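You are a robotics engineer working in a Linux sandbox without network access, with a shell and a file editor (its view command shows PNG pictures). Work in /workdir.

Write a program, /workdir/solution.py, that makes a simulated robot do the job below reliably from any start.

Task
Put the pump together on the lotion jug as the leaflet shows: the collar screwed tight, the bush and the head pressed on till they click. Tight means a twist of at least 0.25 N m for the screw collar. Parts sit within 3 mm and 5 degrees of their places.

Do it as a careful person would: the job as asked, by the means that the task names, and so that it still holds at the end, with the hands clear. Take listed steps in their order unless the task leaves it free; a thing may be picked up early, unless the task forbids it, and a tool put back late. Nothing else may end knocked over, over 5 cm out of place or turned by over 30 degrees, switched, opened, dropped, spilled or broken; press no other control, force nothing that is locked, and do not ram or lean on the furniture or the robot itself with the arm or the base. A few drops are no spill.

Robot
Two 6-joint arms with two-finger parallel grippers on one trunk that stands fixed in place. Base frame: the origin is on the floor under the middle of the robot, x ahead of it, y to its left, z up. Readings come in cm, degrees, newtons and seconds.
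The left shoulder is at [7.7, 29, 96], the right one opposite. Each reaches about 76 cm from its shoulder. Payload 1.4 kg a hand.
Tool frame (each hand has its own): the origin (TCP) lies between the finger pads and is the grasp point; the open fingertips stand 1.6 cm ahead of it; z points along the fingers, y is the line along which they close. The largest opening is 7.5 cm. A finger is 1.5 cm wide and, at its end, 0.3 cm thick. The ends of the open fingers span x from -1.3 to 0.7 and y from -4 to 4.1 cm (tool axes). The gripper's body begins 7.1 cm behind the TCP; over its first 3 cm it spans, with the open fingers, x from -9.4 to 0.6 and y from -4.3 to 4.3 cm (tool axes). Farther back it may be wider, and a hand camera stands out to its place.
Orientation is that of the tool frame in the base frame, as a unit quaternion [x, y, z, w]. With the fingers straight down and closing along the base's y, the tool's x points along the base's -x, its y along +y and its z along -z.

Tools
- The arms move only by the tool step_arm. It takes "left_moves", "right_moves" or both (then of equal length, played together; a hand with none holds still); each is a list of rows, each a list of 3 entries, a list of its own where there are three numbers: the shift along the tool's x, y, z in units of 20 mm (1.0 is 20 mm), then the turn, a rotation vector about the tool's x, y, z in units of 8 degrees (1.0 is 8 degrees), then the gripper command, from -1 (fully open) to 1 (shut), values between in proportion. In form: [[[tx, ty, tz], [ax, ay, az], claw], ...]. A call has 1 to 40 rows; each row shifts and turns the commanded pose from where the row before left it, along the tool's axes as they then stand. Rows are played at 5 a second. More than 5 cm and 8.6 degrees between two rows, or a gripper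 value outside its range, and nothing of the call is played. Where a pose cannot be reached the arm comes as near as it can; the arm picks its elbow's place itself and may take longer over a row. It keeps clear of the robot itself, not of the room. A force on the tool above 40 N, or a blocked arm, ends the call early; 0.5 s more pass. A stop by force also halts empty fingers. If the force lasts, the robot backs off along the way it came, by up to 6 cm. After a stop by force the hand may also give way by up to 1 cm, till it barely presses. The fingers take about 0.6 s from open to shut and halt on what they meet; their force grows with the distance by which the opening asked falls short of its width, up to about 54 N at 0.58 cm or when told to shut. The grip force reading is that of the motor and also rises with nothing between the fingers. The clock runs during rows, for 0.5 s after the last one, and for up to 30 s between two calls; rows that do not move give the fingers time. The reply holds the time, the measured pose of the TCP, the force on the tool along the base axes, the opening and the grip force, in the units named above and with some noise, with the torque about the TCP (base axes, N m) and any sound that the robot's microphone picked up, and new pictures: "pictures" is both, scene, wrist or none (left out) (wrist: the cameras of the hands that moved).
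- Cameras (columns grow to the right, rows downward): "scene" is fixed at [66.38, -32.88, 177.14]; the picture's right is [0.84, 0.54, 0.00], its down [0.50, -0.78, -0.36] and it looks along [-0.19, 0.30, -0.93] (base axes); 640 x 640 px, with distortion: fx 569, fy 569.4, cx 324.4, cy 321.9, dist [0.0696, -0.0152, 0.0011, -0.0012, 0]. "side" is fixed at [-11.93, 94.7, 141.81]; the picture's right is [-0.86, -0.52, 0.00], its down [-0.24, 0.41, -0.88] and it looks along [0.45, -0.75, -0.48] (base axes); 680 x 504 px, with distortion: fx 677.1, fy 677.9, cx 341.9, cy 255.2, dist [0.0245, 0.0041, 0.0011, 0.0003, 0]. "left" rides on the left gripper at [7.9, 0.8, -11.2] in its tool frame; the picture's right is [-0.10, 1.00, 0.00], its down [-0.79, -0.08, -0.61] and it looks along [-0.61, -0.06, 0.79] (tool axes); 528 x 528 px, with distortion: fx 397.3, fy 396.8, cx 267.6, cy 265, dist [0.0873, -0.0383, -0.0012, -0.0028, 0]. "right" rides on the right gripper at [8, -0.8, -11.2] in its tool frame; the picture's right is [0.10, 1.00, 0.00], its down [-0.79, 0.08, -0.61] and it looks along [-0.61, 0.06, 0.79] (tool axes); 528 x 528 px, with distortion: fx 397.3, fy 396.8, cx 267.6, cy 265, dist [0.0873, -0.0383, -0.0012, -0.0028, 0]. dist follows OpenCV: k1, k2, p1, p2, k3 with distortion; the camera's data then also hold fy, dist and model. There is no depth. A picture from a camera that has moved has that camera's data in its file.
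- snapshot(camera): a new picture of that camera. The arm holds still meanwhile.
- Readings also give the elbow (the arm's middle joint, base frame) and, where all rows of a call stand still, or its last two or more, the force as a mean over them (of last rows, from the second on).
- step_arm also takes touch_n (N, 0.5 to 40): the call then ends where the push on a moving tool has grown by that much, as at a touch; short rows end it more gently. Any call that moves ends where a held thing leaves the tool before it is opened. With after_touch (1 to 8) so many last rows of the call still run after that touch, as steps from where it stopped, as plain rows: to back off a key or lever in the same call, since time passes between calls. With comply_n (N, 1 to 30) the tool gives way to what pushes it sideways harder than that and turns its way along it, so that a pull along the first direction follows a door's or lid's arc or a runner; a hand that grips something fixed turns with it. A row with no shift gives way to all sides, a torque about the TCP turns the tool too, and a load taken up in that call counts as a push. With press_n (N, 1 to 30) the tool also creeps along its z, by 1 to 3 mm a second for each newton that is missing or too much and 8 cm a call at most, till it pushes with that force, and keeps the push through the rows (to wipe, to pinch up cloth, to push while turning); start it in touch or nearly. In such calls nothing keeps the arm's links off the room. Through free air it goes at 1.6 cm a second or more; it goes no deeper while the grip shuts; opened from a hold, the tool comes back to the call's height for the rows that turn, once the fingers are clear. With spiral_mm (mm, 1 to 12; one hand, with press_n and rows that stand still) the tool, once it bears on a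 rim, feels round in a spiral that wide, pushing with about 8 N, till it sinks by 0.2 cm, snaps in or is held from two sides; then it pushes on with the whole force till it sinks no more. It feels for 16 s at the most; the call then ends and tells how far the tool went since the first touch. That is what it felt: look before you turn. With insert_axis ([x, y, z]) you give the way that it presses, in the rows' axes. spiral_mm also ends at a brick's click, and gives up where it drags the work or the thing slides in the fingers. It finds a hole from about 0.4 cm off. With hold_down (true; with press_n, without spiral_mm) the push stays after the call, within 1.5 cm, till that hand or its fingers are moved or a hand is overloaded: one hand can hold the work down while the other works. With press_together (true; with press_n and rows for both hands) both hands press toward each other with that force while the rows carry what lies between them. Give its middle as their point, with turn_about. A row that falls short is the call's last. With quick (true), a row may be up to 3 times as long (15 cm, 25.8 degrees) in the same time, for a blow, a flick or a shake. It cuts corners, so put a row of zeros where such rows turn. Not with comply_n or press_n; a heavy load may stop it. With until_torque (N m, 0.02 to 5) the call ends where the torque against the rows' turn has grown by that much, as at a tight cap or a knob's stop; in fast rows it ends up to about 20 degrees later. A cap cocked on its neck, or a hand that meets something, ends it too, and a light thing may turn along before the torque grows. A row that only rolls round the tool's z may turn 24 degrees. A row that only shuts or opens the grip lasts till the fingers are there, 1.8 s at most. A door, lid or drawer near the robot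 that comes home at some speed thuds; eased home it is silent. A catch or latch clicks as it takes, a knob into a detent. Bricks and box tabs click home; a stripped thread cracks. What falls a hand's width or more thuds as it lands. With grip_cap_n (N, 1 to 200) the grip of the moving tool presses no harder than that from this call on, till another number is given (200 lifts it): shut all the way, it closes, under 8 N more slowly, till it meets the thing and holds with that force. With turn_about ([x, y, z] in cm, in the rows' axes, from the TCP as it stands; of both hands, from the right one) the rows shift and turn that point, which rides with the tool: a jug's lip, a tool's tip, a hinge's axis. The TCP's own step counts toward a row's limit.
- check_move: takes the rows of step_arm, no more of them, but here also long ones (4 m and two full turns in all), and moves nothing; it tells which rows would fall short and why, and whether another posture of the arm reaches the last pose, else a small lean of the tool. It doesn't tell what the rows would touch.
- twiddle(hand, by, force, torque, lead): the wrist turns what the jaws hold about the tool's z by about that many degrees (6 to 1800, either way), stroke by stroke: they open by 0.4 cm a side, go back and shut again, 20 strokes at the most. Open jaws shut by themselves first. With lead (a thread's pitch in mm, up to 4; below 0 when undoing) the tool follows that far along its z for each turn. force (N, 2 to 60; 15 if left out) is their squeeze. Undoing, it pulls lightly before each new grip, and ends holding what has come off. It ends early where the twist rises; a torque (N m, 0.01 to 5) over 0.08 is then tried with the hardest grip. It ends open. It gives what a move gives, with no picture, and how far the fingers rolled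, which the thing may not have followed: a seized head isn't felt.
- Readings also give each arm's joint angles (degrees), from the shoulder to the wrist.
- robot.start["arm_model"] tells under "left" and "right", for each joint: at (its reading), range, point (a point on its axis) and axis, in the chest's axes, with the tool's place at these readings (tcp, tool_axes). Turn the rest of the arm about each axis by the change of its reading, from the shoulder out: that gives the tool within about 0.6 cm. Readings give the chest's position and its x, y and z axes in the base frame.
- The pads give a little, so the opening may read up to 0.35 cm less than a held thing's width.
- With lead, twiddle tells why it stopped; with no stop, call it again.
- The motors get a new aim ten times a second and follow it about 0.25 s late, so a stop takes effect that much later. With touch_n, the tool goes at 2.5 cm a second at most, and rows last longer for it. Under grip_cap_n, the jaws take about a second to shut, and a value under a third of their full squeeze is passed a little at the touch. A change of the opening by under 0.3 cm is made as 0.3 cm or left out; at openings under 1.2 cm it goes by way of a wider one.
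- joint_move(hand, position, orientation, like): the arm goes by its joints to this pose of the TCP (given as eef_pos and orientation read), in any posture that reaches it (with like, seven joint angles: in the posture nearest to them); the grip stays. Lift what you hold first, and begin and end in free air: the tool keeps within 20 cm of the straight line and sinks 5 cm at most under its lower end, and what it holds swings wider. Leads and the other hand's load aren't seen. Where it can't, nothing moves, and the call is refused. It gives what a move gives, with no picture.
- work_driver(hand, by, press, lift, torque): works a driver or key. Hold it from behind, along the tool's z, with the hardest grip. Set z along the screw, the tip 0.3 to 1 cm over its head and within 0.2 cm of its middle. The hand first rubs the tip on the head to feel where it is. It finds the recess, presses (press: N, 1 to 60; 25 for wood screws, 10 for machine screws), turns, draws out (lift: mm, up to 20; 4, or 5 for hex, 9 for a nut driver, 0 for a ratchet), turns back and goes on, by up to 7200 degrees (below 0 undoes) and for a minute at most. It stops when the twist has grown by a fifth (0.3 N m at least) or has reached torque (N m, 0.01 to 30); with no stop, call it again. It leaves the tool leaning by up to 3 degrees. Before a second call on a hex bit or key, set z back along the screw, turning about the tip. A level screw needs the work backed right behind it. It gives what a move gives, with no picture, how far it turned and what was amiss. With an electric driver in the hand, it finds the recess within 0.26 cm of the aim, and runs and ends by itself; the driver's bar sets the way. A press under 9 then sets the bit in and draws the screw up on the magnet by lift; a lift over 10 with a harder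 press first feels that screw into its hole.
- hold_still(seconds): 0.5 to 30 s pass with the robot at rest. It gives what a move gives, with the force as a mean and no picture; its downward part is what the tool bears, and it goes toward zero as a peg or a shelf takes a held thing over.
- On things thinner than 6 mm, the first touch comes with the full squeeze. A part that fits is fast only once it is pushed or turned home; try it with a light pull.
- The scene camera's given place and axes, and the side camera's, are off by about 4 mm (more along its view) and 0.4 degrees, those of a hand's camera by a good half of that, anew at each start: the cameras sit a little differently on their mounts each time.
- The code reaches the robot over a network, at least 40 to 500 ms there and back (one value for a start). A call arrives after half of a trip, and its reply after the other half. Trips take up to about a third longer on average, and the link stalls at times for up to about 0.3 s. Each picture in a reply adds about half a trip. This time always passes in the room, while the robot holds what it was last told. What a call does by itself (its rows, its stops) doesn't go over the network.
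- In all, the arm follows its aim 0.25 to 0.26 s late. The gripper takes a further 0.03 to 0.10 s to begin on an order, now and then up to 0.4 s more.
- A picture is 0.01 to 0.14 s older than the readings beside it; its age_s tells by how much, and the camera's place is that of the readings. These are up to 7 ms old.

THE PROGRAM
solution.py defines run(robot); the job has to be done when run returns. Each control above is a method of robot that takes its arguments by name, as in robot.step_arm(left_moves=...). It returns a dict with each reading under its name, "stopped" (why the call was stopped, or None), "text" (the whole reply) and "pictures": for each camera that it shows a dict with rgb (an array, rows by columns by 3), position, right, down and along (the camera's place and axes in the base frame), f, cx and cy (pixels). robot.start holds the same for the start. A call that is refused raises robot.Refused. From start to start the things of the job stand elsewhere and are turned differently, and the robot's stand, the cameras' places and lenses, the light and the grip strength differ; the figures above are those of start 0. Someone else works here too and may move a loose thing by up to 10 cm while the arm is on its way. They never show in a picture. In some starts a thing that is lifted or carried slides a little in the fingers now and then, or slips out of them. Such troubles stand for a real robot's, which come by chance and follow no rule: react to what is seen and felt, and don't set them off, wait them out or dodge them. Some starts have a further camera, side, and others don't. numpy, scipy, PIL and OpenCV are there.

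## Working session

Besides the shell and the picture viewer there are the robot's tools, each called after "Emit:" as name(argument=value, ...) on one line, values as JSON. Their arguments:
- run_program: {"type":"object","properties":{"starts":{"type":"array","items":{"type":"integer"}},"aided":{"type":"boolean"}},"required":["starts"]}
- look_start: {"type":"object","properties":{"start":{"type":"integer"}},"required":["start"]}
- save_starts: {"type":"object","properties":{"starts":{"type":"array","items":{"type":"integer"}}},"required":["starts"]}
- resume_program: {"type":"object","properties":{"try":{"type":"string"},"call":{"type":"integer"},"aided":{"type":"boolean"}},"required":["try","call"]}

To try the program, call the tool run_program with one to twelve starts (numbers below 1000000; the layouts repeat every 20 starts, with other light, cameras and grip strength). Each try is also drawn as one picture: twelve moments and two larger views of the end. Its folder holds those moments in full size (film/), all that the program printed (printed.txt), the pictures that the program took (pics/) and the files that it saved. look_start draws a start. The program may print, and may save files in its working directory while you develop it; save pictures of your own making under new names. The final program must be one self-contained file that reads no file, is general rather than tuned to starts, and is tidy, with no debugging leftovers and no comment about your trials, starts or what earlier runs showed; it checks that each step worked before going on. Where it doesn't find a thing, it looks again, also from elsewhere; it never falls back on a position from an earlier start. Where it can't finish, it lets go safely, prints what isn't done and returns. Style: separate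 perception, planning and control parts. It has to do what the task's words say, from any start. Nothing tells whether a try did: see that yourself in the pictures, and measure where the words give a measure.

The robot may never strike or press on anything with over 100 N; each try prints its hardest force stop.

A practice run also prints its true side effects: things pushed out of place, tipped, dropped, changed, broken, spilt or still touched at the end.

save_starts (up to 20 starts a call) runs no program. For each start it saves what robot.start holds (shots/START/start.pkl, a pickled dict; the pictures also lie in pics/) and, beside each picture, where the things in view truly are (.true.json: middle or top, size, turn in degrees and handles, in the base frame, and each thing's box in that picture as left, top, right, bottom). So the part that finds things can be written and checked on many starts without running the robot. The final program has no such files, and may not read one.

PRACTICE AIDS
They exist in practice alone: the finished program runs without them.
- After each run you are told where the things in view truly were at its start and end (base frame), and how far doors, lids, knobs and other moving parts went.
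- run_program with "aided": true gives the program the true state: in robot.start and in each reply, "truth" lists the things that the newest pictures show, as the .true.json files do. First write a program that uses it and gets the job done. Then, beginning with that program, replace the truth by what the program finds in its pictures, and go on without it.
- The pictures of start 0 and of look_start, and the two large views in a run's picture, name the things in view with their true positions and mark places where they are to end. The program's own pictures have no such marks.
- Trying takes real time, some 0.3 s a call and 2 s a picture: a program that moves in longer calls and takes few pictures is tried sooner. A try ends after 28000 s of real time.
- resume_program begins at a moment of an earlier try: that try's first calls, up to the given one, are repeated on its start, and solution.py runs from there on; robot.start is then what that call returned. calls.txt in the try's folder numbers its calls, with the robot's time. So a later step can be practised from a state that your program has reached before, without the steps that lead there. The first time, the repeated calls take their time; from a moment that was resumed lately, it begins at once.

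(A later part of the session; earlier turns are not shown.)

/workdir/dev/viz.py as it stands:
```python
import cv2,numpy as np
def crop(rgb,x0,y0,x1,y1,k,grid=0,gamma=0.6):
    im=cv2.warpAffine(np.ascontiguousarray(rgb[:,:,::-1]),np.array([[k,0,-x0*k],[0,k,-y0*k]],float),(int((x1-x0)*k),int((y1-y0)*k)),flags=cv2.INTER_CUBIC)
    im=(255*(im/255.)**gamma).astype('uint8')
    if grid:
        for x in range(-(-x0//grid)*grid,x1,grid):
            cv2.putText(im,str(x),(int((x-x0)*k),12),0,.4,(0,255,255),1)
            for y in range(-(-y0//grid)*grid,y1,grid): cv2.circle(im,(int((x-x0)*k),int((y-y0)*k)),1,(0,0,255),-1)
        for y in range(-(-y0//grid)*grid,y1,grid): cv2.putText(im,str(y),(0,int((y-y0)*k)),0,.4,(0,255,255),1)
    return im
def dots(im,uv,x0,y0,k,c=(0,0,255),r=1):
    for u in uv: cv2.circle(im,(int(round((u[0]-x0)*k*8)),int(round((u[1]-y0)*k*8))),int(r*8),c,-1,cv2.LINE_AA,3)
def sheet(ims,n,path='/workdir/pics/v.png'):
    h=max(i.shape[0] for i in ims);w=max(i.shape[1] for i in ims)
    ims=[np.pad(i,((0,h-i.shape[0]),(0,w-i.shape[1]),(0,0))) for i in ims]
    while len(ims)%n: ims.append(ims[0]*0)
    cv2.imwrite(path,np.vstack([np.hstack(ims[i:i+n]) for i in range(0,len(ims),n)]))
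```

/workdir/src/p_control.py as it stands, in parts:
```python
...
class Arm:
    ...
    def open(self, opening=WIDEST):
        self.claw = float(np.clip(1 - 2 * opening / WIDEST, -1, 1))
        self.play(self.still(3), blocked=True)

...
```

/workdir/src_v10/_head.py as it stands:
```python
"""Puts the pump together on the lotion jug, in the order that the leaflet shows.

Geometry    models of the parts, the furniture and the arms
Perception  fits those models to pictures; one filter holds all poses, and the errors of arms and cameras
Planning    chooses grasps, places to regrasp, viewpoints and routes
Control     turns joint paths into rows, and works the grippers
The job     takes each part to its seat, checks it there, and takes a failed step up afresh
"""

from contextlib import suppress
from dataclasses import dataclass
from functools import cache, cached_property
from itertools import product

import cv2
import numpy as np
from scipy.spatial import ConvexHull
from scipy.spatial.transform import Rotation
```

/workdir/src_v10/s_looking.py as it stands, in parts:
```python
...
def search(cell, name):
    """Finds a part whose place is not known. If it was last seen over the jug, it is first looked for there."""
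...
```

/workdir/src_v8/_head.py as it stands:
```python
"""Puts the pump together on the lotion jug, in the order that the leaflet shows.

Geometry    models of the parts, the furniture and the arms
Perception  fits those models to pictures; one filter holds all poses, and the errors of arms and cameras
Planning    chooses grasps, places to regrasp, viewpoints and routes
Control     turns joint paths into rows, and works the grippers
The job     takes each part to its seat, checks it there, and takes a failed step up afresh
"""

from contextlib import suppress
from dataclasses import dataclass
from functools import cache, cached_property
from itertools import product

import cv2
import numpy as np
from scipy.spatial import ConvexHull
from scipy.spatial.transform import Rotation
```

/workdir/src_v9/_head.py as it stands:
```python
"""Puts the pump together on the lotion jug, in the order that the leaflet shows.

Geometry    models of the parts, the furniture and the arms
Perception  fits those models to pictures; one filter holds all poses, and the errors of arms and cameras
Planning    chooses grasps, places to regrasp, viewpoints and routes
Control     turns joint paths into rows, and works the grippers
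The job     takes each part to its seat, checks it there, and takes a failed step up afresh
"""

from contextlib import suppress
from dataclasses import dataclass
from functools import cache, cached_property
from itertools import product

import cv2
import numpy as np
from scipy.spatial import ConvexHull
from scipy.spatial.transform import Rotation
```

```bash
cd /workdir && grep -ac leant runs/053*/replies.txt; ls; cat build.py; cat /tmp/dead.py | head -40
```

```text
runs/053_start520/replies.txt:0
runs/053_start521/replies.txt:0
runs/053_start524/replies.txt:0
runs/053_start525/replies.txt:0
runs/053_start527/replies.txt:0
runs/053_start528/replies.txt:0
runs/053_start530/replies.txt:0
runs/053_start536/replies.txt:0
runs/053_start539/replies.txt:0
runs/053_start552/replies.txt:0
runs/053_start558/replies.txt:0
runs/053_start578/replies.txt:0
build.py
dev
pics
replies.txt
runs
shots
solution.py
solution_final_v10.py
solution_final_v9.py
src
src_v0
src_v1
src_v10
src_v2
src_v3
src_v4
src_v5
src_v6
src_v7
src_v8
src_v9
start0
tab.py
# usage: build.py            -> the final program
#        build.py dev [args of dev_run]   -> with logging hooks
import glob,sys
parts=[open(f).read().strip('\n') for f in ['/workdir/src/_head.py']+sorted(glob.glob('/workdir/src/[a-z]_*.py'))]
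text='\n\n\n'.join(parts)+'\n'
if sys.argv[1:2]==['dev']:
    hooks=open('/workdir/dev/hooks.py').read()
    text+="\nimport glob,pickle,json,sys,time,os\nnp.set_printoptions(precision=2,suppress=True,linewidth=200)\n"+hooks
    text+="\ndef run(robot):\n    dev_run(robot%s)\n"%''.join(','+a for a in sys.argv[2:])
else:
    text=''.join(l for l in text.splitlines(True) if not l.rstrip().endswith('#dev'))
compile(text,'solution.py','exec');open('/workdir/solution.py','w').write(text);print(len(text.splitlines()),'lines')
import ast,re,collections
src=open('/workdir/solution.py').read();t=ast.parse(src)
words=collections.Counter(re.findall(r'[A-Za-z_]\w*',src))
for n in ast.walk(t):
    if isinstance(n,(ast.FunctionDef,ast.ClassDef)) and words[n.name]<2 and not n.name.startswith('__'): print('unused def',n.name)
    if isinstance(n,ast.FunctionDef):
        st={x.id for x in ast.walk(n) if isinstance(x,ast.Name) and isinstance(x.ctx,ast.Store)}|{a.arg for a in n.args.args}
        ld={x.id for x in ast.walk(n) if isinstance(x,ast.Name) and isinstance(x.ctx,ast.Load)}
        u=st-ld-{'_','self','cls'}
        if u: print('unused local',n.name,u)
for n in t.body:
    if isinstance(n,ast.Assign):
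        for x in ast.walk(n.targets[0]):
            if isinstance(x,ast.Name) and words[x.id]<2: print('unused const',x.id)
st={x.attr for x in ast.walk(t) if isinstance(x,ast.Attribute) and isinstance(x.ctx,ast.Store)};ld={x.attr for x in ast.walk(t) if isinstance(x,ast.Attribute) and isinstance(x.ctx,ast.Load)}
print('unused attr',st-ld)
```

```bash
cd /workdir; ls runs/053_start530; cat runs/053_start530/printed.txt | head -120
```

```text
calls.txt
ck
film
film.png
log.txt
moves.pkl
pics
printed.txt
replies.txt
solution.py
v
steel ball: the steel ball does not lie as it seemed to
spring: the spring does not lie as it seemed to
piston: the piston does not lie as it seemed to
```

```bash
cd /workdir && grep -n -i "board" runs/053_start530/log.txt | head -60; wc runs/053_start530/log.txt; ls runs/053_start530/film
```

```text
1:[8]   look left right board 0.83/2/320, holder 0.72/1/147, leaflet 0.95/3/73, jug 0.79/2/320
2:[8]   look left holder 0.72/0/148, right board 0.83/2/320, leaflet 0.95/0/73, jug 0.77/0/320
4:[10]   look left left board 0.88/4/320, leaflet 0.92/0/111
9:[12]   look left holder 0.73/1/77, left board 0.78/7/320, barrel 0.73/1/181, steel ball 0.69/2/36, spring? 0.64/2/76, piston 0.62/1/117
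11:[15]   look right jug 0.82/9/320, holder 0.73/10/245, left board 0.81/5/320, right board 0.78/1/89, leaflet 0.96/1/104
12:[15]   look right holder 0.74/3/244, left board 0.80/2/320, right board 0.78/0/89, leaflet 0.96/0/104, jug 0.80/16/320, gasket 0.59/0/37, gasket 0.84/0/28, piston 0.62/0/67
13:[17]   look right right board 0.88/14/302, leaflet? 0.96/0/27
15:[19]   look right right board 0.86/9/320, bush 0.68/3/269, head 0.91/2/126
23:[23]   look left holder 0.79/1/177, left board 0.72/20/316, right board? 0.86/0/17, jug? 1.00/0/10, gasket 0.90/7/320, piston 0.87/0/35
25:[25]   look left holder 0.75/3/93, left board 0.70/10/269, gasket 0.91/0/320
27:[27]   look left holder? 0.97/1/38, left board 0.70/4/246, gasket 0.86/0/320
31:[30]   look left holder 0.70/1/113, left board 0.70/8/267, gasket 0.90/0/320
34:[33]   look left holder 0.96/1/120, right board 0.83/2/320, leaflet 0.85/8/69, jug 0.68/4/320, gasket 0.89/0/320
35:[34]   look right holder 0.86/0/131, left board 0.81/2/320, right board 0.91/0/54, leaflet 0.95/12/113, jug 0.72/3/320, gasket 0.87/3/241, piston 0.63/1/194
36:[37]   look left holder 0.92/2/138, right board 0.86/2/278, leaflet 0.87/3/62, jug 0.66/7/320, gasket 0.89/0/320
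37:[38]   look right holder 0.89/0/130, left board 0.80/1/320, right board 0.95/0/53, leaflet 0.96/9/109, jug 0.71/1/320, gasket 0.80/1/238, piston 0.64/1/194
39:[41]   look left holder 0.92/3/133, right board 0.92/3/320, leaflet 0.86/1/92, jug 0.59/0/320, jug 0.60/0/320, blue ball 0.86/0/24
40:[42]   look right holder 0.88/0/129, left board 0.82/1/320, right board 0.92/0/53, leaflet 0.97/8/121, jug 0.58/1/320, jug 0.63/2/320, piston 0.63/1/195
46:[46]   look left left board 0.88/4/213, leaflet 0.17/0/44, leaflet 0.84/0/44, barrel 0.17/4/320, barrel 0.83/2/320, piston 0.81/3/320
48:[48]   look left left board 0.89/3/188, leaflet? 0.65/1/19, barrel 0.78/1/320, piston 0.86/1/262
50:[50]   look left left board 0.85/3/170, barrel 0.72/1/320, piston 0.85/0/198
54:[56]   look left left board 0.89/4/197, leaflet? 0.49/1/11, barrel 0.74/2/286, piston 0.84/0/292
58:[60]   look right holder 0.89/1/61, left board 0.81/1/320, leaflet 0.82/8/138, jug 0.68/0/320, gasket 0.85/1/320, barrel 0.73/1/186, piston 0.67/0/200
60:[65]   look right holder 0.91/0/63, left board 0.76/1/320, leaflet 0.88/3/101, jug 0.65/0/320, gasket 0.80/1/237, barrel 0.84/1/320, piston 0.57/0/44, piston 0.64/0/41
63:[70]   look right holder 0.91/0/62, left board 0.74/1/320, leaflet 0.91/2/101, jug 0.64/0/320, gasket 0.81/1/240, barrel 0.82/1/320, piston 0.55/0/59, piston 0.57/0/63
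69:[77]   look right holder 0.90/0/62, left board 0.78/1/320, leaflet 0.80/2/139, jug 0.69/0/320, gasket! 0.40/1/320, piston 0.74/1/147
75:[87]   look left left board! 0.06/3/320, left board! 0.31/22/320, steel ball 0.14/0/63, steel ball 0.71/15/62, spring? 0.11/1/320, spring? 0.54/22/320, piston! 0.10/0/233, piston! 0.20/3/247
77:[90]   look left left board 0.77/3/277, steel ball 0.67/4/74, spring? 0.10/0/320, spring? 0.38/18/320, piston! 0.26/2/69, piston! 0.37/6/94
82:[96]   look left left board 0.86/5/320, steel ball 0.57/3/61, steel ball 0.57/0/62, spring? 0.06/0/89
84:[98]   look left left board 0.77/1/320, steel ball 0.69/2/76
86:[100]   look left left board 0.70/1/301, steel ball 0.82/1/84
90:[104]   look left left board 0.78/2/298, steel ball 0.75/1/69, spring? 0.15/2/183, spring? 0.31/9/138
93:[107]   look left holder 1.00/0/32, right board 0.83/2/320, leaflet 0.70/2/96, jug 0.72/4/320, gasket 0.79/1/152, barrel 0.90/2/300, steel ball 0.61/0/66, bush 0.80/1/196, blue ball 0.95/0/21
94:[108]   look right holder 0.98/1/73, left board 0.77/5/320, leaflet 0.83/2/151, jug 0.68/1/320, gasket 0.85/0/102, barrel 0.76/1/283, steel ball 0.90/5/19
95:[111]   look left holder 1.00/0/35, right board 0.82/1/320, leaflet 0.71/1/91, jug 0.67/0/320, gasket 0.88/1/163, barrel 0.82/0/255, steel ball 0.74/1/71, bush 0.79/1/203, blue ball 0.92/0/21, clip 0.75/1/127
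96:[112]   look right holder 0.98/0/73, left board 0.75/3/320, leaflet 0.94/1/104, jug 0.67/0/320, gasket 0.88/0/101, barrel 0.69/0/259, steel ball 0.74/1/15
98:[115]   look left holder 0.94/0/37, right board 0.87/2/320, leaflet 0.71/3/107, jug 0.74/2/320, gasket 0.79/0/137, barrel 0.85/0/297, bush 0.77/0/181, blue ball 0.97/0/20
99:[116]   look right holder 0.98/0/73, left board 0.77/3/320, leaflet 0.81/2/176, jug 0.66/1/320, gasket? 0.88/0/100, barrel 0.77/1/283
104:[120]   look left left board 0.87/5/320, leaflet 0.87/4/57, spring 0.10/1/320, spring 0.72/23/320
109:[125]   look left left board 0.92/4/302, spring 0.63/5/320
111:[127]   look left left board 0.88/4/282, spring 0.63/4/320
113:[129]   look left left board 0.86/3/276, spring 0.60/2/320, spring 0.61/2/320
117:[134]   look left left board 0.90/2/281, spring 0.56/3/320, spring 0.45/2/320
120:[137]   look left holder 0.95/0/43, right board 0.85/1/320, leaflet 0.87/9/73, jug 0.78/1/320, gasket 0.80/1/141, barrel 0.82/0/254, spring 0.56/2/320, spring 0.56/0/320, bush 0.79/0/166, blue ball 0.91/0/22
121:[138]   look right holder 0.91/1/56, left board 0.84/2/320, leaflet 0.75/7/158, jug 0.69/1/320, gasket 0.85/0/102, barrel 0.63/0/274, spring 0.48/4/320
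122:[141]   look left holder 0.96/4/56, right board 0.81/2/320, leaflet 0.99/2/55, jug 0.77/1/320, gasket 0.77/1/151, barrel 0.77/1/226, spring 0.58/1/320, spring 0.60/0/320, bush 0.74/0/138, blue ball 0.91/0/22
123:[142]   look right holder 0.91/0/59, left board 0.85/2/320, leaflet 0.80/6/132, jug 0.71/0/320, gasket 0.90/1/102, barrel 0.68/0/226, spring 0.50/2/320
125:[145]   look left holder 0.98/1/46, right board 0.83/2/320, leaflet 0.95/2/62, jug 0.77/1/320, gasket 0.77/1/149, barrel 0.82/0/226, spring 0.58/1/320, spring 0.61/1/320, bush 0.72/0/126, blue ball 0.96/0/21
126:[146]   look right holder 0.92/0/60, left board 0.84/2/320, leaflet 0.81/5/135, jug 0.70/0/320, gasket 0.93/0/101, barrel 0.67/0/237, spring 0.53/3/320
128:[149]   look left holder 0.99/2/51, right board 0.83/3/320, leaflet 1.00/1/59, jug 0.77/1/320, gasket 0.80/1/148, barrel 0.79/0/225, spring 0.59/2/320, spring 0.60/0/320, bush 0.74/0/132, blue ball 0.99/0/21
129:[150]   look right holder 0.92/0/59, left board 0.84/2/320, leaflet 0.80/5/133, jug 0.72/0/320, gasket 0.87/0/101, barrel 0.69/0/237, spring 0.52/3/320
131:[153]   look left holder 0.98/2/51, right board 0.83/1/320, leaflet 1.00/3/58, jug 0.77/1/320, gasket 0.81/0/146, barrel 0.81/0/222, spring 0.57/1/320, spring 0.60/0/320, bush 0.73/0/136, blue ball 0.94/0/21
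132:[154]   look right holder 0.91/1/60, left board 0.85/1/320, leaflet 0.81/4/133, jug 0.72/0/320, gasket 0.92/0/101, barrel 0.72/0/229, spring 0.51/3/320
135:[157]   look left holder 0.98/1/58, right board 0.80/2/319, leaflet 0.98/1/52, jug 0.73/1/320, gasket 0.80/3/163, barrel 0.79/2/227, spring 0.35/2/320, spring 0.58/2/320, bush 0.67/1/105, blue ball 0.95/0/23, clip 0.86/1/133
137:[160]   look left holder 0.97/2/85, right board 0.92/1/320, leaflet 0.98/5/58, jug 0.79/0/320, gasket 0.81/0/126, barrel 0.81/0/289, bush 0.71/0/187, blue ball 0.90/0/20
138:[161]   look right holder 0.92/0/60, left board 0.85/1/320, leaflet 0.80/5/158, jug 0.72/1/320, gasket 0.84/1/101, barrel 0.69/0/274
144:[165]   look right left board 0.73/10/320, leaflet 0.64/2/60, piston? 0.16/1/320, piston? 0.56/30/320
150:[171]   look left holder 0.84/0/118, left board 0.83/8/167, leaflet 0.75/8/206, jug 0.92/0/27, piston 0.68/10/320
152:[173]   look left holder 0.79/1/74, left board 0.81/2/158, leaflet 0.76/14/185, piston 0.77/2/320
154:[175]   look left holder 0.76/1/54, left board 0.76/3/160, leaflet 0.73/15/167, piston 0.77/2/320
  368  4753 34456 runs/053_start530/log.txt
00_0s.png
01_47s.png
02_94s.png
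03_121s.png
04_172s.png
05_246s.png
06_353s.png
07_490s.png
08_679s.png
09_799s.png
10_939s.png
11_1071s.png
```

View /workdir/runs/053_start530/film.png

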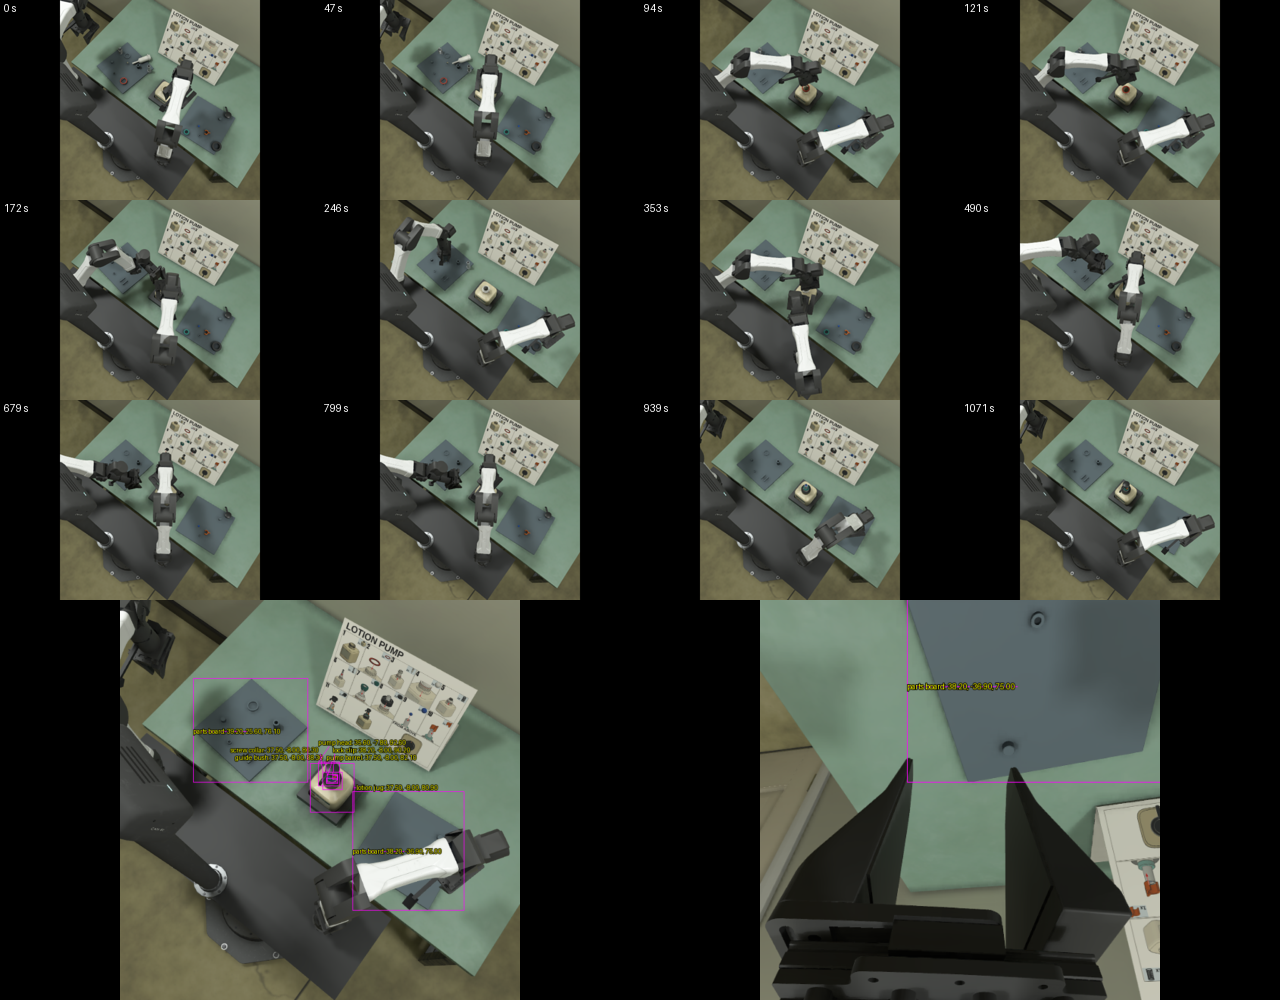

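```bash
cd /workdir && sed -n 40,80p runs/053_start530/log.txt | cut -c1-220; sed -n 45,90p runs/053_start530/calls.txt | cut -c1-200
```

```text
[42]   look right holder 0.88/0/129, left board 0.82/1/320, right board 0.92/0/53, leaflet 0.97/8/121, jug 0.58/1/320, jug 0.63/2/320, piston 0.63/1/195
[42]   on jug gasket True ['0.89/320 0.89/320', '0.85/269 0.85/270']
[42] rests gasket height 0.01 miss [0.19 0.07 0.  ] turn 0.14
[42] CHECKPOINT gasket 42 real 234 cpu 37
[42] barrel OnJug l 5.0 -30/0>-100/90 h4.0 w3.2
[42] CHECKPOINT before take barrel 42 real 243 cpu 40
[46]   look left left board 0.88/4/213, leaflet 0.17/0/44, leaflet 0.84/0/44, barrel 0.17/4/320, barrel 0.83/2/320, piston 0.81/3/320
[46]   sighted 0.34 0.27 leeway 0.30 0.30
[48]   look left left board 0.89/3/188, leaflet? 0.65/1/19, barrel 0.78/1/320, piston 0.86/1/262
[48]   sighted 0.35 0.39 leeway 0.30 0.30
[50]   look left left board 0.85/3/170, barrel 0.72/1/320, piston 0.85/0/198
[50]   sighted 0.36 0.43 leeway 0.30 0.30
[53] grasp error [ 0.17 -0.23  0.12  0.02 -0.12  0.04] [ 1.64 -0.12  0.33]
[54] opening 3.10 3.20
[56]   look left left board 0.89/4/197, leaflet? 0.49/1/11, barrel 0.74/2/286, piston 0.84/0/292
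[56] barrel OnJug l 3.9 ->-100/90 h4.0 w3.2
[56] CHECKPOINT before put_on barrel 56 real 260 cpu 41
[59]   look left barrel 0.76/0/290
[60]   look right holder 0.89/1/61, left board 0.81/1/320, leaflet 0.82/8/138, jug 0.68/0/320, gasket 0.85/1/320, barrel 0.73/1/186, piston 0.67/0/200
[63]   look left jug! 0.33/0/294, jug! 0.34/12/273, gasket 0.85/1/142, barrel 0.80/1/205
[65]   look right holder 0.91/0/63, left board 0.76/1/320, leaflet 0.88/3/101, jug 0.65/0/320, gasket 0.80/1/237, barrel 0.84/1/320, piston 0.57/0/44, piston 0.64/0/41
[65] miss [0.19 0.04 0.  ] turn 0.23 height -0.02
[68]   look left jug! 0.32/1/293, jug! 0.26/9/292, gasket 0.80/1/161, barrel 0.80/0/207
[70]   look right holder 0.91/0/62, left board 0.74/1/320, leaflet 0.91/2/101, jug 0.64/0/320, gasket 0.81/1/240, barrel 0.82/1/320, piston 0.55/0/59, piston 0.57/0/63
[70] miss [0.12 0.08 0.  ] turn 0.20 height 0.10
[71] down 0 [-0.07 -0.07  0.  ] 4.93 probe 4.90 lean 0.00
[73]   look left jug 0.49/2/141, jug 0.48/1/143, gasket 0.71/1/132, barrel 0.78/0/140
[73] down at 3.93 for 4.00
[76]   look left jug 0.49/2/215, jug 0.52/4/215, gasket 0.93/5/160
[77]   look right holder 0.90/0/62, left board 0.78/1/320, leaflet 0.80/2/139, jug 0.69/0/320, gasket! 0.40/1/320, piston 0.74/1/147
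[77]   on jug barrel True ['0.89/151 0.89/144 0.11/197 0.89/143 0.24/168 0.12/201 0.11/197 0.09/196 0.06/201', '0.80/262 0.83/281 0.17/288 0.83/282 0.83/282 0.19/297 0.13/303 0.15/311 0.15/319']
[77] rests barrel height -0.04 miss [ 0.12 -0.02  0.  ] turn 0.18
[77] CHECKPOINT barrel 77 real 304 cpu 47
[77] steel ball OnJug l 0.5 -10/0>-60/30 h7.9 w1.4
[77] CHECKPOINT before take steel ball 77 real 304 cpu 47
[87]   look left left board! 0.06/3/320, left board! 0.31/22/320, steel ball 0.14/0/63, steel ball 0.71/15/62, spring? 0.11/1/320, spring? 0.54/22/320, piston! 0.10/0/233, piston! 0.20/3/247
[88]   sighted 1.49 0.00 leeway 0.24 0.25
[90]   look left left board 0.77/3/277, steel ball 0.67/4/74, spring? 0.10/0/320, spring? 0.38/18/320, piston! 0.26/2/69, piston! 0.37/6/94
[90]   sighted 1.63 0.00 leeway 0.24 0.25
[90] SETBACK steel ball the steel ball does not lie as it seemed to
[93] steel ball OnJug l 0.9 40/0>-60/30 h7.9 w1.4
45 126.4 s step_arm
46 126.6 s snapshot
47 129.6 s step_arm
48 129.8 s snapshot
49 133.2 s step_arm
50 133.4 s snapshot
51 134.9 s step_arm
52 136.5 s step_arm
53 138.2 s step_arm
54 140.9 s step_arm
55 143.4 s step_arm
56 143.6 s snapshot
57 153.1 s step_arm
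58 157.8 s step_arm
59 158.0 s snapshot
60 158.4 s snapshot
61 163.4 s step_arm
62 165.5 s step_arm
63 165.7 s snapshot
64 166.3 s snapshot
65 166.8 s snapshot
66 169.1 s step_arm
67 171.4 s step_arm
68 171.6 s snapshot
69 172.2 s snapshot
70 172.7 s snapshot
71 176.3 s step_arm
72 178.4 s step_arm
73 178.6 s snapshot
74 180.7 s step_arm
75 184.3 s step_arm
76 184.5 s snapshot
77 185.2 s snapshot
78 191.9 s step_arm
79 194.6 s step_arm
80 197.1 s step_arm
81 199.6 s step_arm
82 201.5 s step_arm
83 209.8 s step_arm
84 211.2 s step_arm
85 212.5 s step_arm
86 218.6 s step_arm
87 218.9 s snapshot
88 219.7 s snapshot
89 224.1 s step_arm
90 224.3 s snapshot
```

```bash
cd /workdir && sed -n 80,125p runs/053_start530/log.txt | cut -c1-220; grep -an "^\(7[7-9]\|8[0-8]\)\b" runs/053_start530/replies.txt | head; head -c 1500 runs/053_start530/replies.txt; cat dev/show.py
```

```text
[93] steel ball OnJug l 0.9 40/0>-60/30 h7.9 w1.4
[93] CHECKPOINT before take steel ball 93 real 331 cpu 51
[96]   look left left board 0.86/5/320, steel ball 0.57/3/61, steel ball 0.57/0/62, spring? 0.06/0/89
[96]   sighted 0.04 0.00 leeway 0.26 0.24
[98]   look left left board 0.77/1/320, steel ball 0.69/2/76
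[98]   sighted 0.07 0.00 leeway 0.27 0.24
[100]   look left left board 0.70/1/301, steel ball 0.82/1/84
[100]   sighted 0.08 0.00 leeway 0.27 0.24
[101] grasp error [ 0.07  0.08 -0.05 -0.26 -0.07  0.1 ] [0.05 0.01 1.2 ]
[102] opening 1.30 1.40
[104]   look left left board 0.78/2/298, steel ball 0.75/1/69, spring? 0.15/2/183, spring? 0.31/9/138
[104] steel ball OnJug l 0.1 ->-60/30 h7.9 w1.4
[104] CHECKPOINT before put_on steel ball 104 real 343 cpu 52
[107]   look left holder 1.00/0/32, right board 0.83/2/320, leaflet 0.70/2/96, jug 0.72/4/320, gasket 0.79/1/152, barrel 0.90/2/300, steel ball 0.61/0/66, bush 0.80/1/196, blue ball 0.95/0/21
[108]   look right holder 0.98/1/73, left board 0.77/5/320, leaflet 0.83/2/151, jug 0.68/1/320, gasket 0.85/0/102, barrel 0.76/1/283, steel ball 0.90/5/19
[111]   look left holder 1.00/0/35, right board 0.82/1/320, leaflet 0.71/1/91, jug 0.67/0/320, gasket 0.88/1/163, barrel 0.82/0/255, steel ball 0.74/1/71, bush 0.79/1/203, blue ball 0.92/0/21, clip 0.75/1/127
[112]   look right holder 0.98/0/73, left board 0.75/3/320, leaflet 0.94/1/104, jug 0.67/0/320, gasket 0.88/0/101, barrel 0.69/0/259, steel ball 0.74/1/15
[112] miss [-0.    0.05  0.  ] turn 0.00 height 0.03
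[115]   look left holder 0.94/0/37, right board 0.87/2/320, leaflet 0.71/3/107, jug 0.74/2/320, gasket 0.79/0/137, barrel 0.85/0/297, bush 0.77/0/181, blue ball 0.97/0/20
[116]   look right holder 0.98/0/73, left board 0.77/3/320, leaflet 0.81/2/176, jug 0.66/1/320, gasket? 0.88/0/100, barrel 0.77/1/283
[116] rests steel ball height 0.00 miss [ 0. -0.  0.] turn 0.00
[116] CHECKPOINT steel ball 116 real 361 cpu 54
[116] spring OnJug l 0.7 -2/20>-50/20 h4.8 w2.5
[116] CHECKPOINT before take spring 116 real 363 cpu 54
[120]   look left left board 0.87/5/320, leaflet 0.87/4/57, spring 0.10/1/320, spring 0.72/23/320
[120]   sighted 1.90 0.03 leeway 0.30 0.30
[120] SETBACK spring the spring does not lie as it seemed to
[122] spring OnJug l 1.0 51/20>-50/20 h4.8 w2.5
[122] CHECKPOINT before take spring 122 real 370 cpu 55
[125]   look left left board 0.92/4/302, spring 0.63/5/320
[125]   sighted 0.03 0.04 leeway 0.30 0.30
[127]   look left left board 0.88/4/282, spring 0.63/4/320
[127]   sighted 0.04 0.06 leeway 0.30 0.30
[129]   look left left board 0.86/3/276, spring 0.60/2/320, spring 0.61/2/320
[129]   sighted 0.05 0.13 leeway 0.30 0.30
[131] grasp error [ 0.25  0.07  0.08  0.13 -0.41  0.26] [ 0.17 -0.16  1.97]
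[132] opening 2.38 2.50
[134]   look left left board 0.90/2/281, spring 0.56/3/320, spring 0.45/2/320
[134] spring OnJug l 0.7 ->-52/18 h5.3 w2.5
[134] CHECKPOINT before put_on spring 134 real 384 cpu 56
[137]   look left holder 0.95/0/43, right board 0.85/1/320, leaflet 0.87/9/73, jug 0.78/1/320, gasket 0.80/1/141, barrel 0.82/0/254, spring 0.56/2/320, spring 0.56/0/320, bush 0.79/0/166, blue ball 0.91/0/22
[138]   look right holder 0.91/1/56, left board 0.84/2/320, leaflet 0.75/7/158, jug 0.69/1/320, gasket 0.85/0/102, barrel 0.63/0/274, spring 0.48/4/320
[141]   look left holder 0.96/4/56, right board 0.81/2/320, leaflet 0.99/2/55, jug 0.77/1/320, gasket 0.77/1/151, barrel 0.77/1/226, spring 0.58/1/320, spring 0.60/0/320, bush 0.74/0/138, blue ball 0.91/0/22
[142]   look right holder 0.91/0/59, left board 0.85/2/320, leaflet 0.80/6/132, jug 0.71/0/320, gasket 0.90/1/102, barrel 0.68/0/226, spring 0.50/2/320
[142] miss [ 0.09 -0.21  0.  ] turn 0.90 height -0.44
[145]   look left holder 0.98/1/46, right board 0.83/2/320, leaflet 0.95/2/62, jug 0.77/1/320, gasket 0.77/1/149, barrel 0.82/0/226, spring 0.58/1/320, spring 0.61/1/320, bush 0.72/0/126, blue ball 0.96/0/21
[1] step_arm {'left_moves': 6, 'pictures': 'none'} time: 1.9 | left_eef_pos: [28.14, 45.02, 100.01] | left_orientation: [-0.136, 0.987, 0.016, 0.084] | left_force: [1.8, 0.6, 1.4] | left_mean force: [1.82, 0.97, 1.61] | left_ft_torque: [0.02, 0.0, -0.04] | left_grip_width: 7.51 | left_grasp_force: 0.0 | left_joint angles: [-32.9, -0.5, 0.0, 99.6, 71.4, 87.6, -16.9] | left_elbow: [7.5, 31.0, 122.39] | right_eef_pos: [28.2, -18.36, 103.26] | right_orientation: [-0.005, 1.0, -0.001, 0.006] | right_force: [-0.7, -0.8, 0.0] | right_mean force: [0.0, -0.27, 0.49] | right_ft_torque: [0.03, 0.01, -0.02] | right_grip_width: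 7.51 | right_grasp_force: 0.0 | right_joint angles: [24.0, 4.6, 0.0, 87.7, 87.2, 90.3, 23.3] | right_elbow: [9.71, -28.3, 122.3] | left joints allow a turn about the tool's z of: [100.0, -140.0] | chest position: [0.0, -0.01, 96.0] | chest axes: [[1.0, 0.0, 0.0], [0.0, 1.0, 0.0], [0.0, 0.0, 1.0]]
[3] step_arm {'right_moves': 17, 'pictures': 'none'} time: 6.4 | left_eef_pos: [28.14, 45.0, 100.0] | left_orientation: [-0.136, 0.987, 0.016, 0.084] | left_force: [1.4, 1.1, 1.0] | left_mean force: [1.59, 0.98, 0.57] | left_ft_torque: [0.01, 0.0, -0.04] | left_grip_width: 7.51 | left_grasp_force: 0.0 | left_joint angles: [-32.9, -0.5, 0.0, 99.7, 71.3, 87.6, -16.9] | left_elbow: [7.5, 31.0, 122.39] | right_eef_pos: [28.19, -45.09, 100.1] | right_orientation: [0.134, 0.987, -0.017, 0.087] | right_force: [2.6, -1.3, 1.6] | right_mean force: [2.06, -1.3, 1.26] | right_ft_torq# usage: show.py RUN [-k scale] [-b x0,y0,x1,y1] [-n cols] [-raw] calls...
import sys,glob,pickle;sys.path.insert(0,'/workdir/dev')
from viz import *
a=sys.argv[1:];run=glob.glob('/workdir/runs/*%s'%a.pop(0))[0] if not a[0].startswith('/') else a.pop(0)
k=1.3;b=(130,40,410,330);n=3;raw=False;ims=[]
while a:
    x=a.pop(0)
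    if x=='-k': k=float(a.pop(0))
    elif x=='-b': b=tuple(map(int,a.pop(0).split(',')))
    elif x=='-n': n=int(a.pop(0))
    elif x=='-raw': raw=True
    elif x=='-dots': raw=False
    else:
        im=crop(cv2.imread(f'{run}/v/{x}.jpg')[:,:,::-1],*b,k);src,d=pickle.load(open(f'{run}/v/{x}.pkl','rb'))
        if not raw:
            for nm,(ok,uv) in d.items(): dots(im,uv,b[0],b[1],k,(0,255,0) if ok else (0,255,255) if ok is None else (0,0,255),0.5)
        cv2.putText(im,x+' '+src,(2,12),0,.45,(255,255,255),1);ims.append(im)
sheet(ims,min(n,len(ims)))
```

```bash
cd /workdir && python - <<'E'
import re
for l in open('runs/053_start530/replies.txt',errors='ignore'):
    m=re.match(r'\[(\d+)\]',l)
    if m and 75<=int(m.group(1))<=89:
        g=lambda k:(re.search(k+r': (\[[^\]]*\]|[\d.]+)',l) or [0,''])[1]
        print(m.group(1),l[5:70].split('time')[0],g('left_eef_pos'),g('left_orientation'),g('left_force'),g('left_joint angles'),g('left_elbow'),'|',l[-160:].split('chest axes')[-1][55:].strip())
E
ls runs/053_start530/v | tr '\n' ' '
```

```text
75 step_arm {'left_moves': 14, 'pictures': 'none'}  [38.73, -3.12, 87.7] [-0.526, -0.474, 0.543, -0.452] [2.3, -0.1, -2.2] [25.3, 44.5, 0.0, 123.1, -77.1, 17.2, 1.8] [24.51, 21.21, 114.79] | 
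78 step_arm {'right_moves': 19, 'pictures': 'none'}  [38.77, -3.13, 87.78] [-0.529, -0.471, 0.54, -0.455] [1.1, -1.1, -2.0] [25.3, 44.3, 0.0, 123.1, -77.0, 17.1, 1.2] [24.51, 21.3, 114.88] | 
79 step_arm {'left_moves': 10, 'pictures': 'none'}  [39.29, -0.22, 88.0] [-0.532, -0.468, 0.537, -0.458] [1.3, -1.4, -2.2] [21.1, 42.9, 0.0, 125.2, -77.2, 12.9, -0.1] [24.6, 22.81, 115.3] | 
80 step_arm {'left_moves': 9, 'pictures': 'none'}  [39.8, 2.77, 87.93] [-0.533, -0.466, 0.536, -0.459] [1.7, -1.3, -2.3] [16.6, 42.5, 0.0, 126.5, -77.5, 8.5, -0.8] [24.99, 24.31, 115.49] | 
81 step_arm {'left_moves': 9, 'pictures': 'none'}  [40.31, 5.7, 88.16] [0.537, 0.461, -0.532, 0.464] [1.9, -2.9, -0.4] [12.1, 41.5, 0.0, 127.4, -76.9, 3.8, -2.5] [25.09, 25.88, 115.8] | 
82 step_arm {'left_moves': 3, 'pictures': 'none'}  [40.3, 5.75, 88.12] [0.537, 0.461, -0.532, 0.465] [1.0, -1.6, 1.3] [12.0, 41.6, 0.0, 127.5, -77.1, 3.8, -2.4] [25.09, 25.9, 115.7] | 
83 step_arm {'left_moves': 38, 'pictures': 'none'}  [40.16, 7.54, 88.3] [0.546, 0.464, -0.531, 0.451] [-2.4, 0.5, 0.8] [9.5, 35.5, 0.0, 110.8, 22.7, 1.6, -78.9] [23.09, 27.1, 117.5] | 
84 step_arm {'left_moves': 3, 'pictures': 'none'}  [40.11, 7.55, 88.29] [0.545, 0.465, -0.532, 0.451] [-2.0, -0.4, 1.2] [9.5, 35.8, 0.0, 110.2, 24.9, 1.6, -80.7] [23.2, 27.1, 117.39] | 
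85 step_arm {'left_moves': 3, 'pictures': 'none'}  [40.11, 7.55, 88.31] [0.545, 0.465, -0.532, 0.45] [-2.6, -0.6, 0.8] [9.5, 35.8, 0.0, 110.2, 25.1, 1.6, -80.8] [23.2, 27.1, 117.39] | 
86 step_arm {'left_moves': 27, 'pictures': 'none'}  [40.66, 24.68, 81.83] [0.069, 0.997, 0.02, -0.002] [0.2, 0.6, -1.3] [9.6, 35.4, 0.0, 96.0, 49.0, 92.3, 1.6] [23.12, 27.1, 117.5] | 
89 step_arm {'left_moves': 10, 'pictures': 'none'}  [40.77, 26.26, 78.42] [0.071, 0.997, 0.02, -0.011] [-2.8, 1.7, 1.4] [7.3, 39.8, 0.0, 97.5, 44.0, 92.2, -0.8] [24.8, 27.61, 116.3] | 
10.jpg 10.pkl 100.jpg 100.pkl 104.jpg 104.pkl 107.jpg 107.pkl 108.jpg 108.pkl 111.jpg 111.pkl 112.jpg 112.pkl 115.jpg 115.pkl 116.jpg 116.pkl 12.jpg 12.pkl 120.jpg 120.pkl 125.jpg 125.pkl 127.jpg 127.pkl 129.jpg 129.pkl 134.jpg 134.pkl 137.jpg 137.pkl 138.jpg 138.pkl 141.jpg 141.pkl 142.jpg 142.pkl 145.jpg 145.pkl 146.jpg 146.pkl 149.jpg 149.pkl 15.jpg 15.pkl 150.jpg 150.pkl 153.jpg 153.pkl 154.jpg 154.pkl 157.jpg 157.pkl 160.jpg 160.pkl 161.jpg 161.pkl 165.jpg 165.pkl 17.jpg 17.pkl 171.jpg 171.pkl 173.jpg 173.pkl 175.jpg 175.pkl 179.jpg 179.pkl 182.jpg 182.pkl 183.jpg 183.pkl 186.jpg 186.pkl 187.jpg 187.pkl 19.jpg 19.pkl 190.jpg 190.pkl 191.jpg 191.pkl 194.jpg 194.pkl 197.jpg 197.pkl 198.jpg 198.pkl 202.jpg 202.pkl 204.jpg 204.pkl 206.jpg 206.pkl 209.jpg 209.pkl 212.jpg 212.pkl 213.jpg 213.pkl 216.jpg 216.pkl 217.jpg 217.pkl 220.jpg 220.pkl 221.jpg 221.pkl 225.jpg 225.pkl 228.jpg 228.pkl 229.jpg 229.pkl 23.jpg 23.pkl 235.jpg 235.pkl 237.jpg 237.pkl 239.jpg 239.pkl 240.jpg 240.pkl 25.jpg 25.pkl 250.jpg 250.pkl 251.jpg 251.pkl 255.jpg 255.pkl 257.jpg 257.pkl 259.jpg 259.pkl 263.jpg 263.pkl 266.jpg 266.pkl 267.jpg 267.pkl 27.jpg 27.pkl 270.jpg 270.pkl 271.jpg 271.pkl 273.jpg 273.pkl 276.jpg 276.pkl 277.jpg 277.pkl 283.jpg 283.pkl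 285.jpg 285.pkl 286.jpg 286.pkl 292.jpg 292.pkl 293.jpg 293.pkl 299.jpg 299.pkl 30.jpg 30.pkl 300.jpg 300.pkl 306.jpg 306.pkl 307.jpg 307.pkl 313.jpg 313.pkl 314.jpg 314.pkl 321.jpg 321.pkl 322.jpg 322.pkl 329.jpg 329.pkl 33.jpg 33.pkl 330.jpg 330.pkl 338.jpg 338.pkl 339.jpg 339.pkl 34.jpg 34.pkl 345.jpg 345.pkl 346.jpg 346.pkl 354.jpg 354.pkl 355.jpg 355.pkl 361.jpg 361.pkl 362.jpg 362.pkl 368.jpg 368.pkl 369.jpg 369.pkl 37.jpg 37.pkl 38.jpg 38.pkl 385.jpg 385.pkl 387.jpg 387.pkl 389.jpg 389.pkl 394.jpg 394.pkl 397.jpg 397.pkl 398.jpg 398.pkl 401.jpg 401.pkl 402.jpg 402.pkl 405.jpg 405.pkl 406.jpg 406.pkl 41.jpg 41.pkl 410.jpg 410.pkl 412.jpg 412.pkl 414.jpg 414.pkl 419.jpg 419.pkl 42.jpg 42.pkl 422.jpg 422.pkl 423.jpg 423.pkl 426.jpg 426.pkl 427.jpg 427.pkl 430.jpg 430.pkl 431.jpg 431.pkl 434.jpg 434.pkl 435.jpg 435.pkl 438.jpg 438.pkl 441.jpg 441.pkl 442.jpg 442.pkl 446.jpg 446.pkl 448.jpg 448.pkl 450.jpg 450.pkl 453.jpg 453.pkl 456.jpg 456.pkl 457.jpg 457.pkl 46.jpg 46.pkl 460.jpg 460.pkl 461.jpg 461.pkl 463.jpg 463.pkl 472.jpg 472.pkl 473.jpg 473.pkl 48.jpg 48.pkl 50.jpg 50.pkl 56.jpg 56.pkl 59.jpg 59.pkl 60.jpg 60.pkl 63.jpg 63.pkl 65.jpg 65.pkl 68.jpg 68.pkl 70.jpg 70.pkl 73.jpg 73.pkl 76.jpg 76.pkl 77.jpg 77.pkl 8.jpg 8.pkl 87.jpg 87.pkl 90.jpg 90.pkl 96.jpg 96.pkl 98.jpg 98.pkl 
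```

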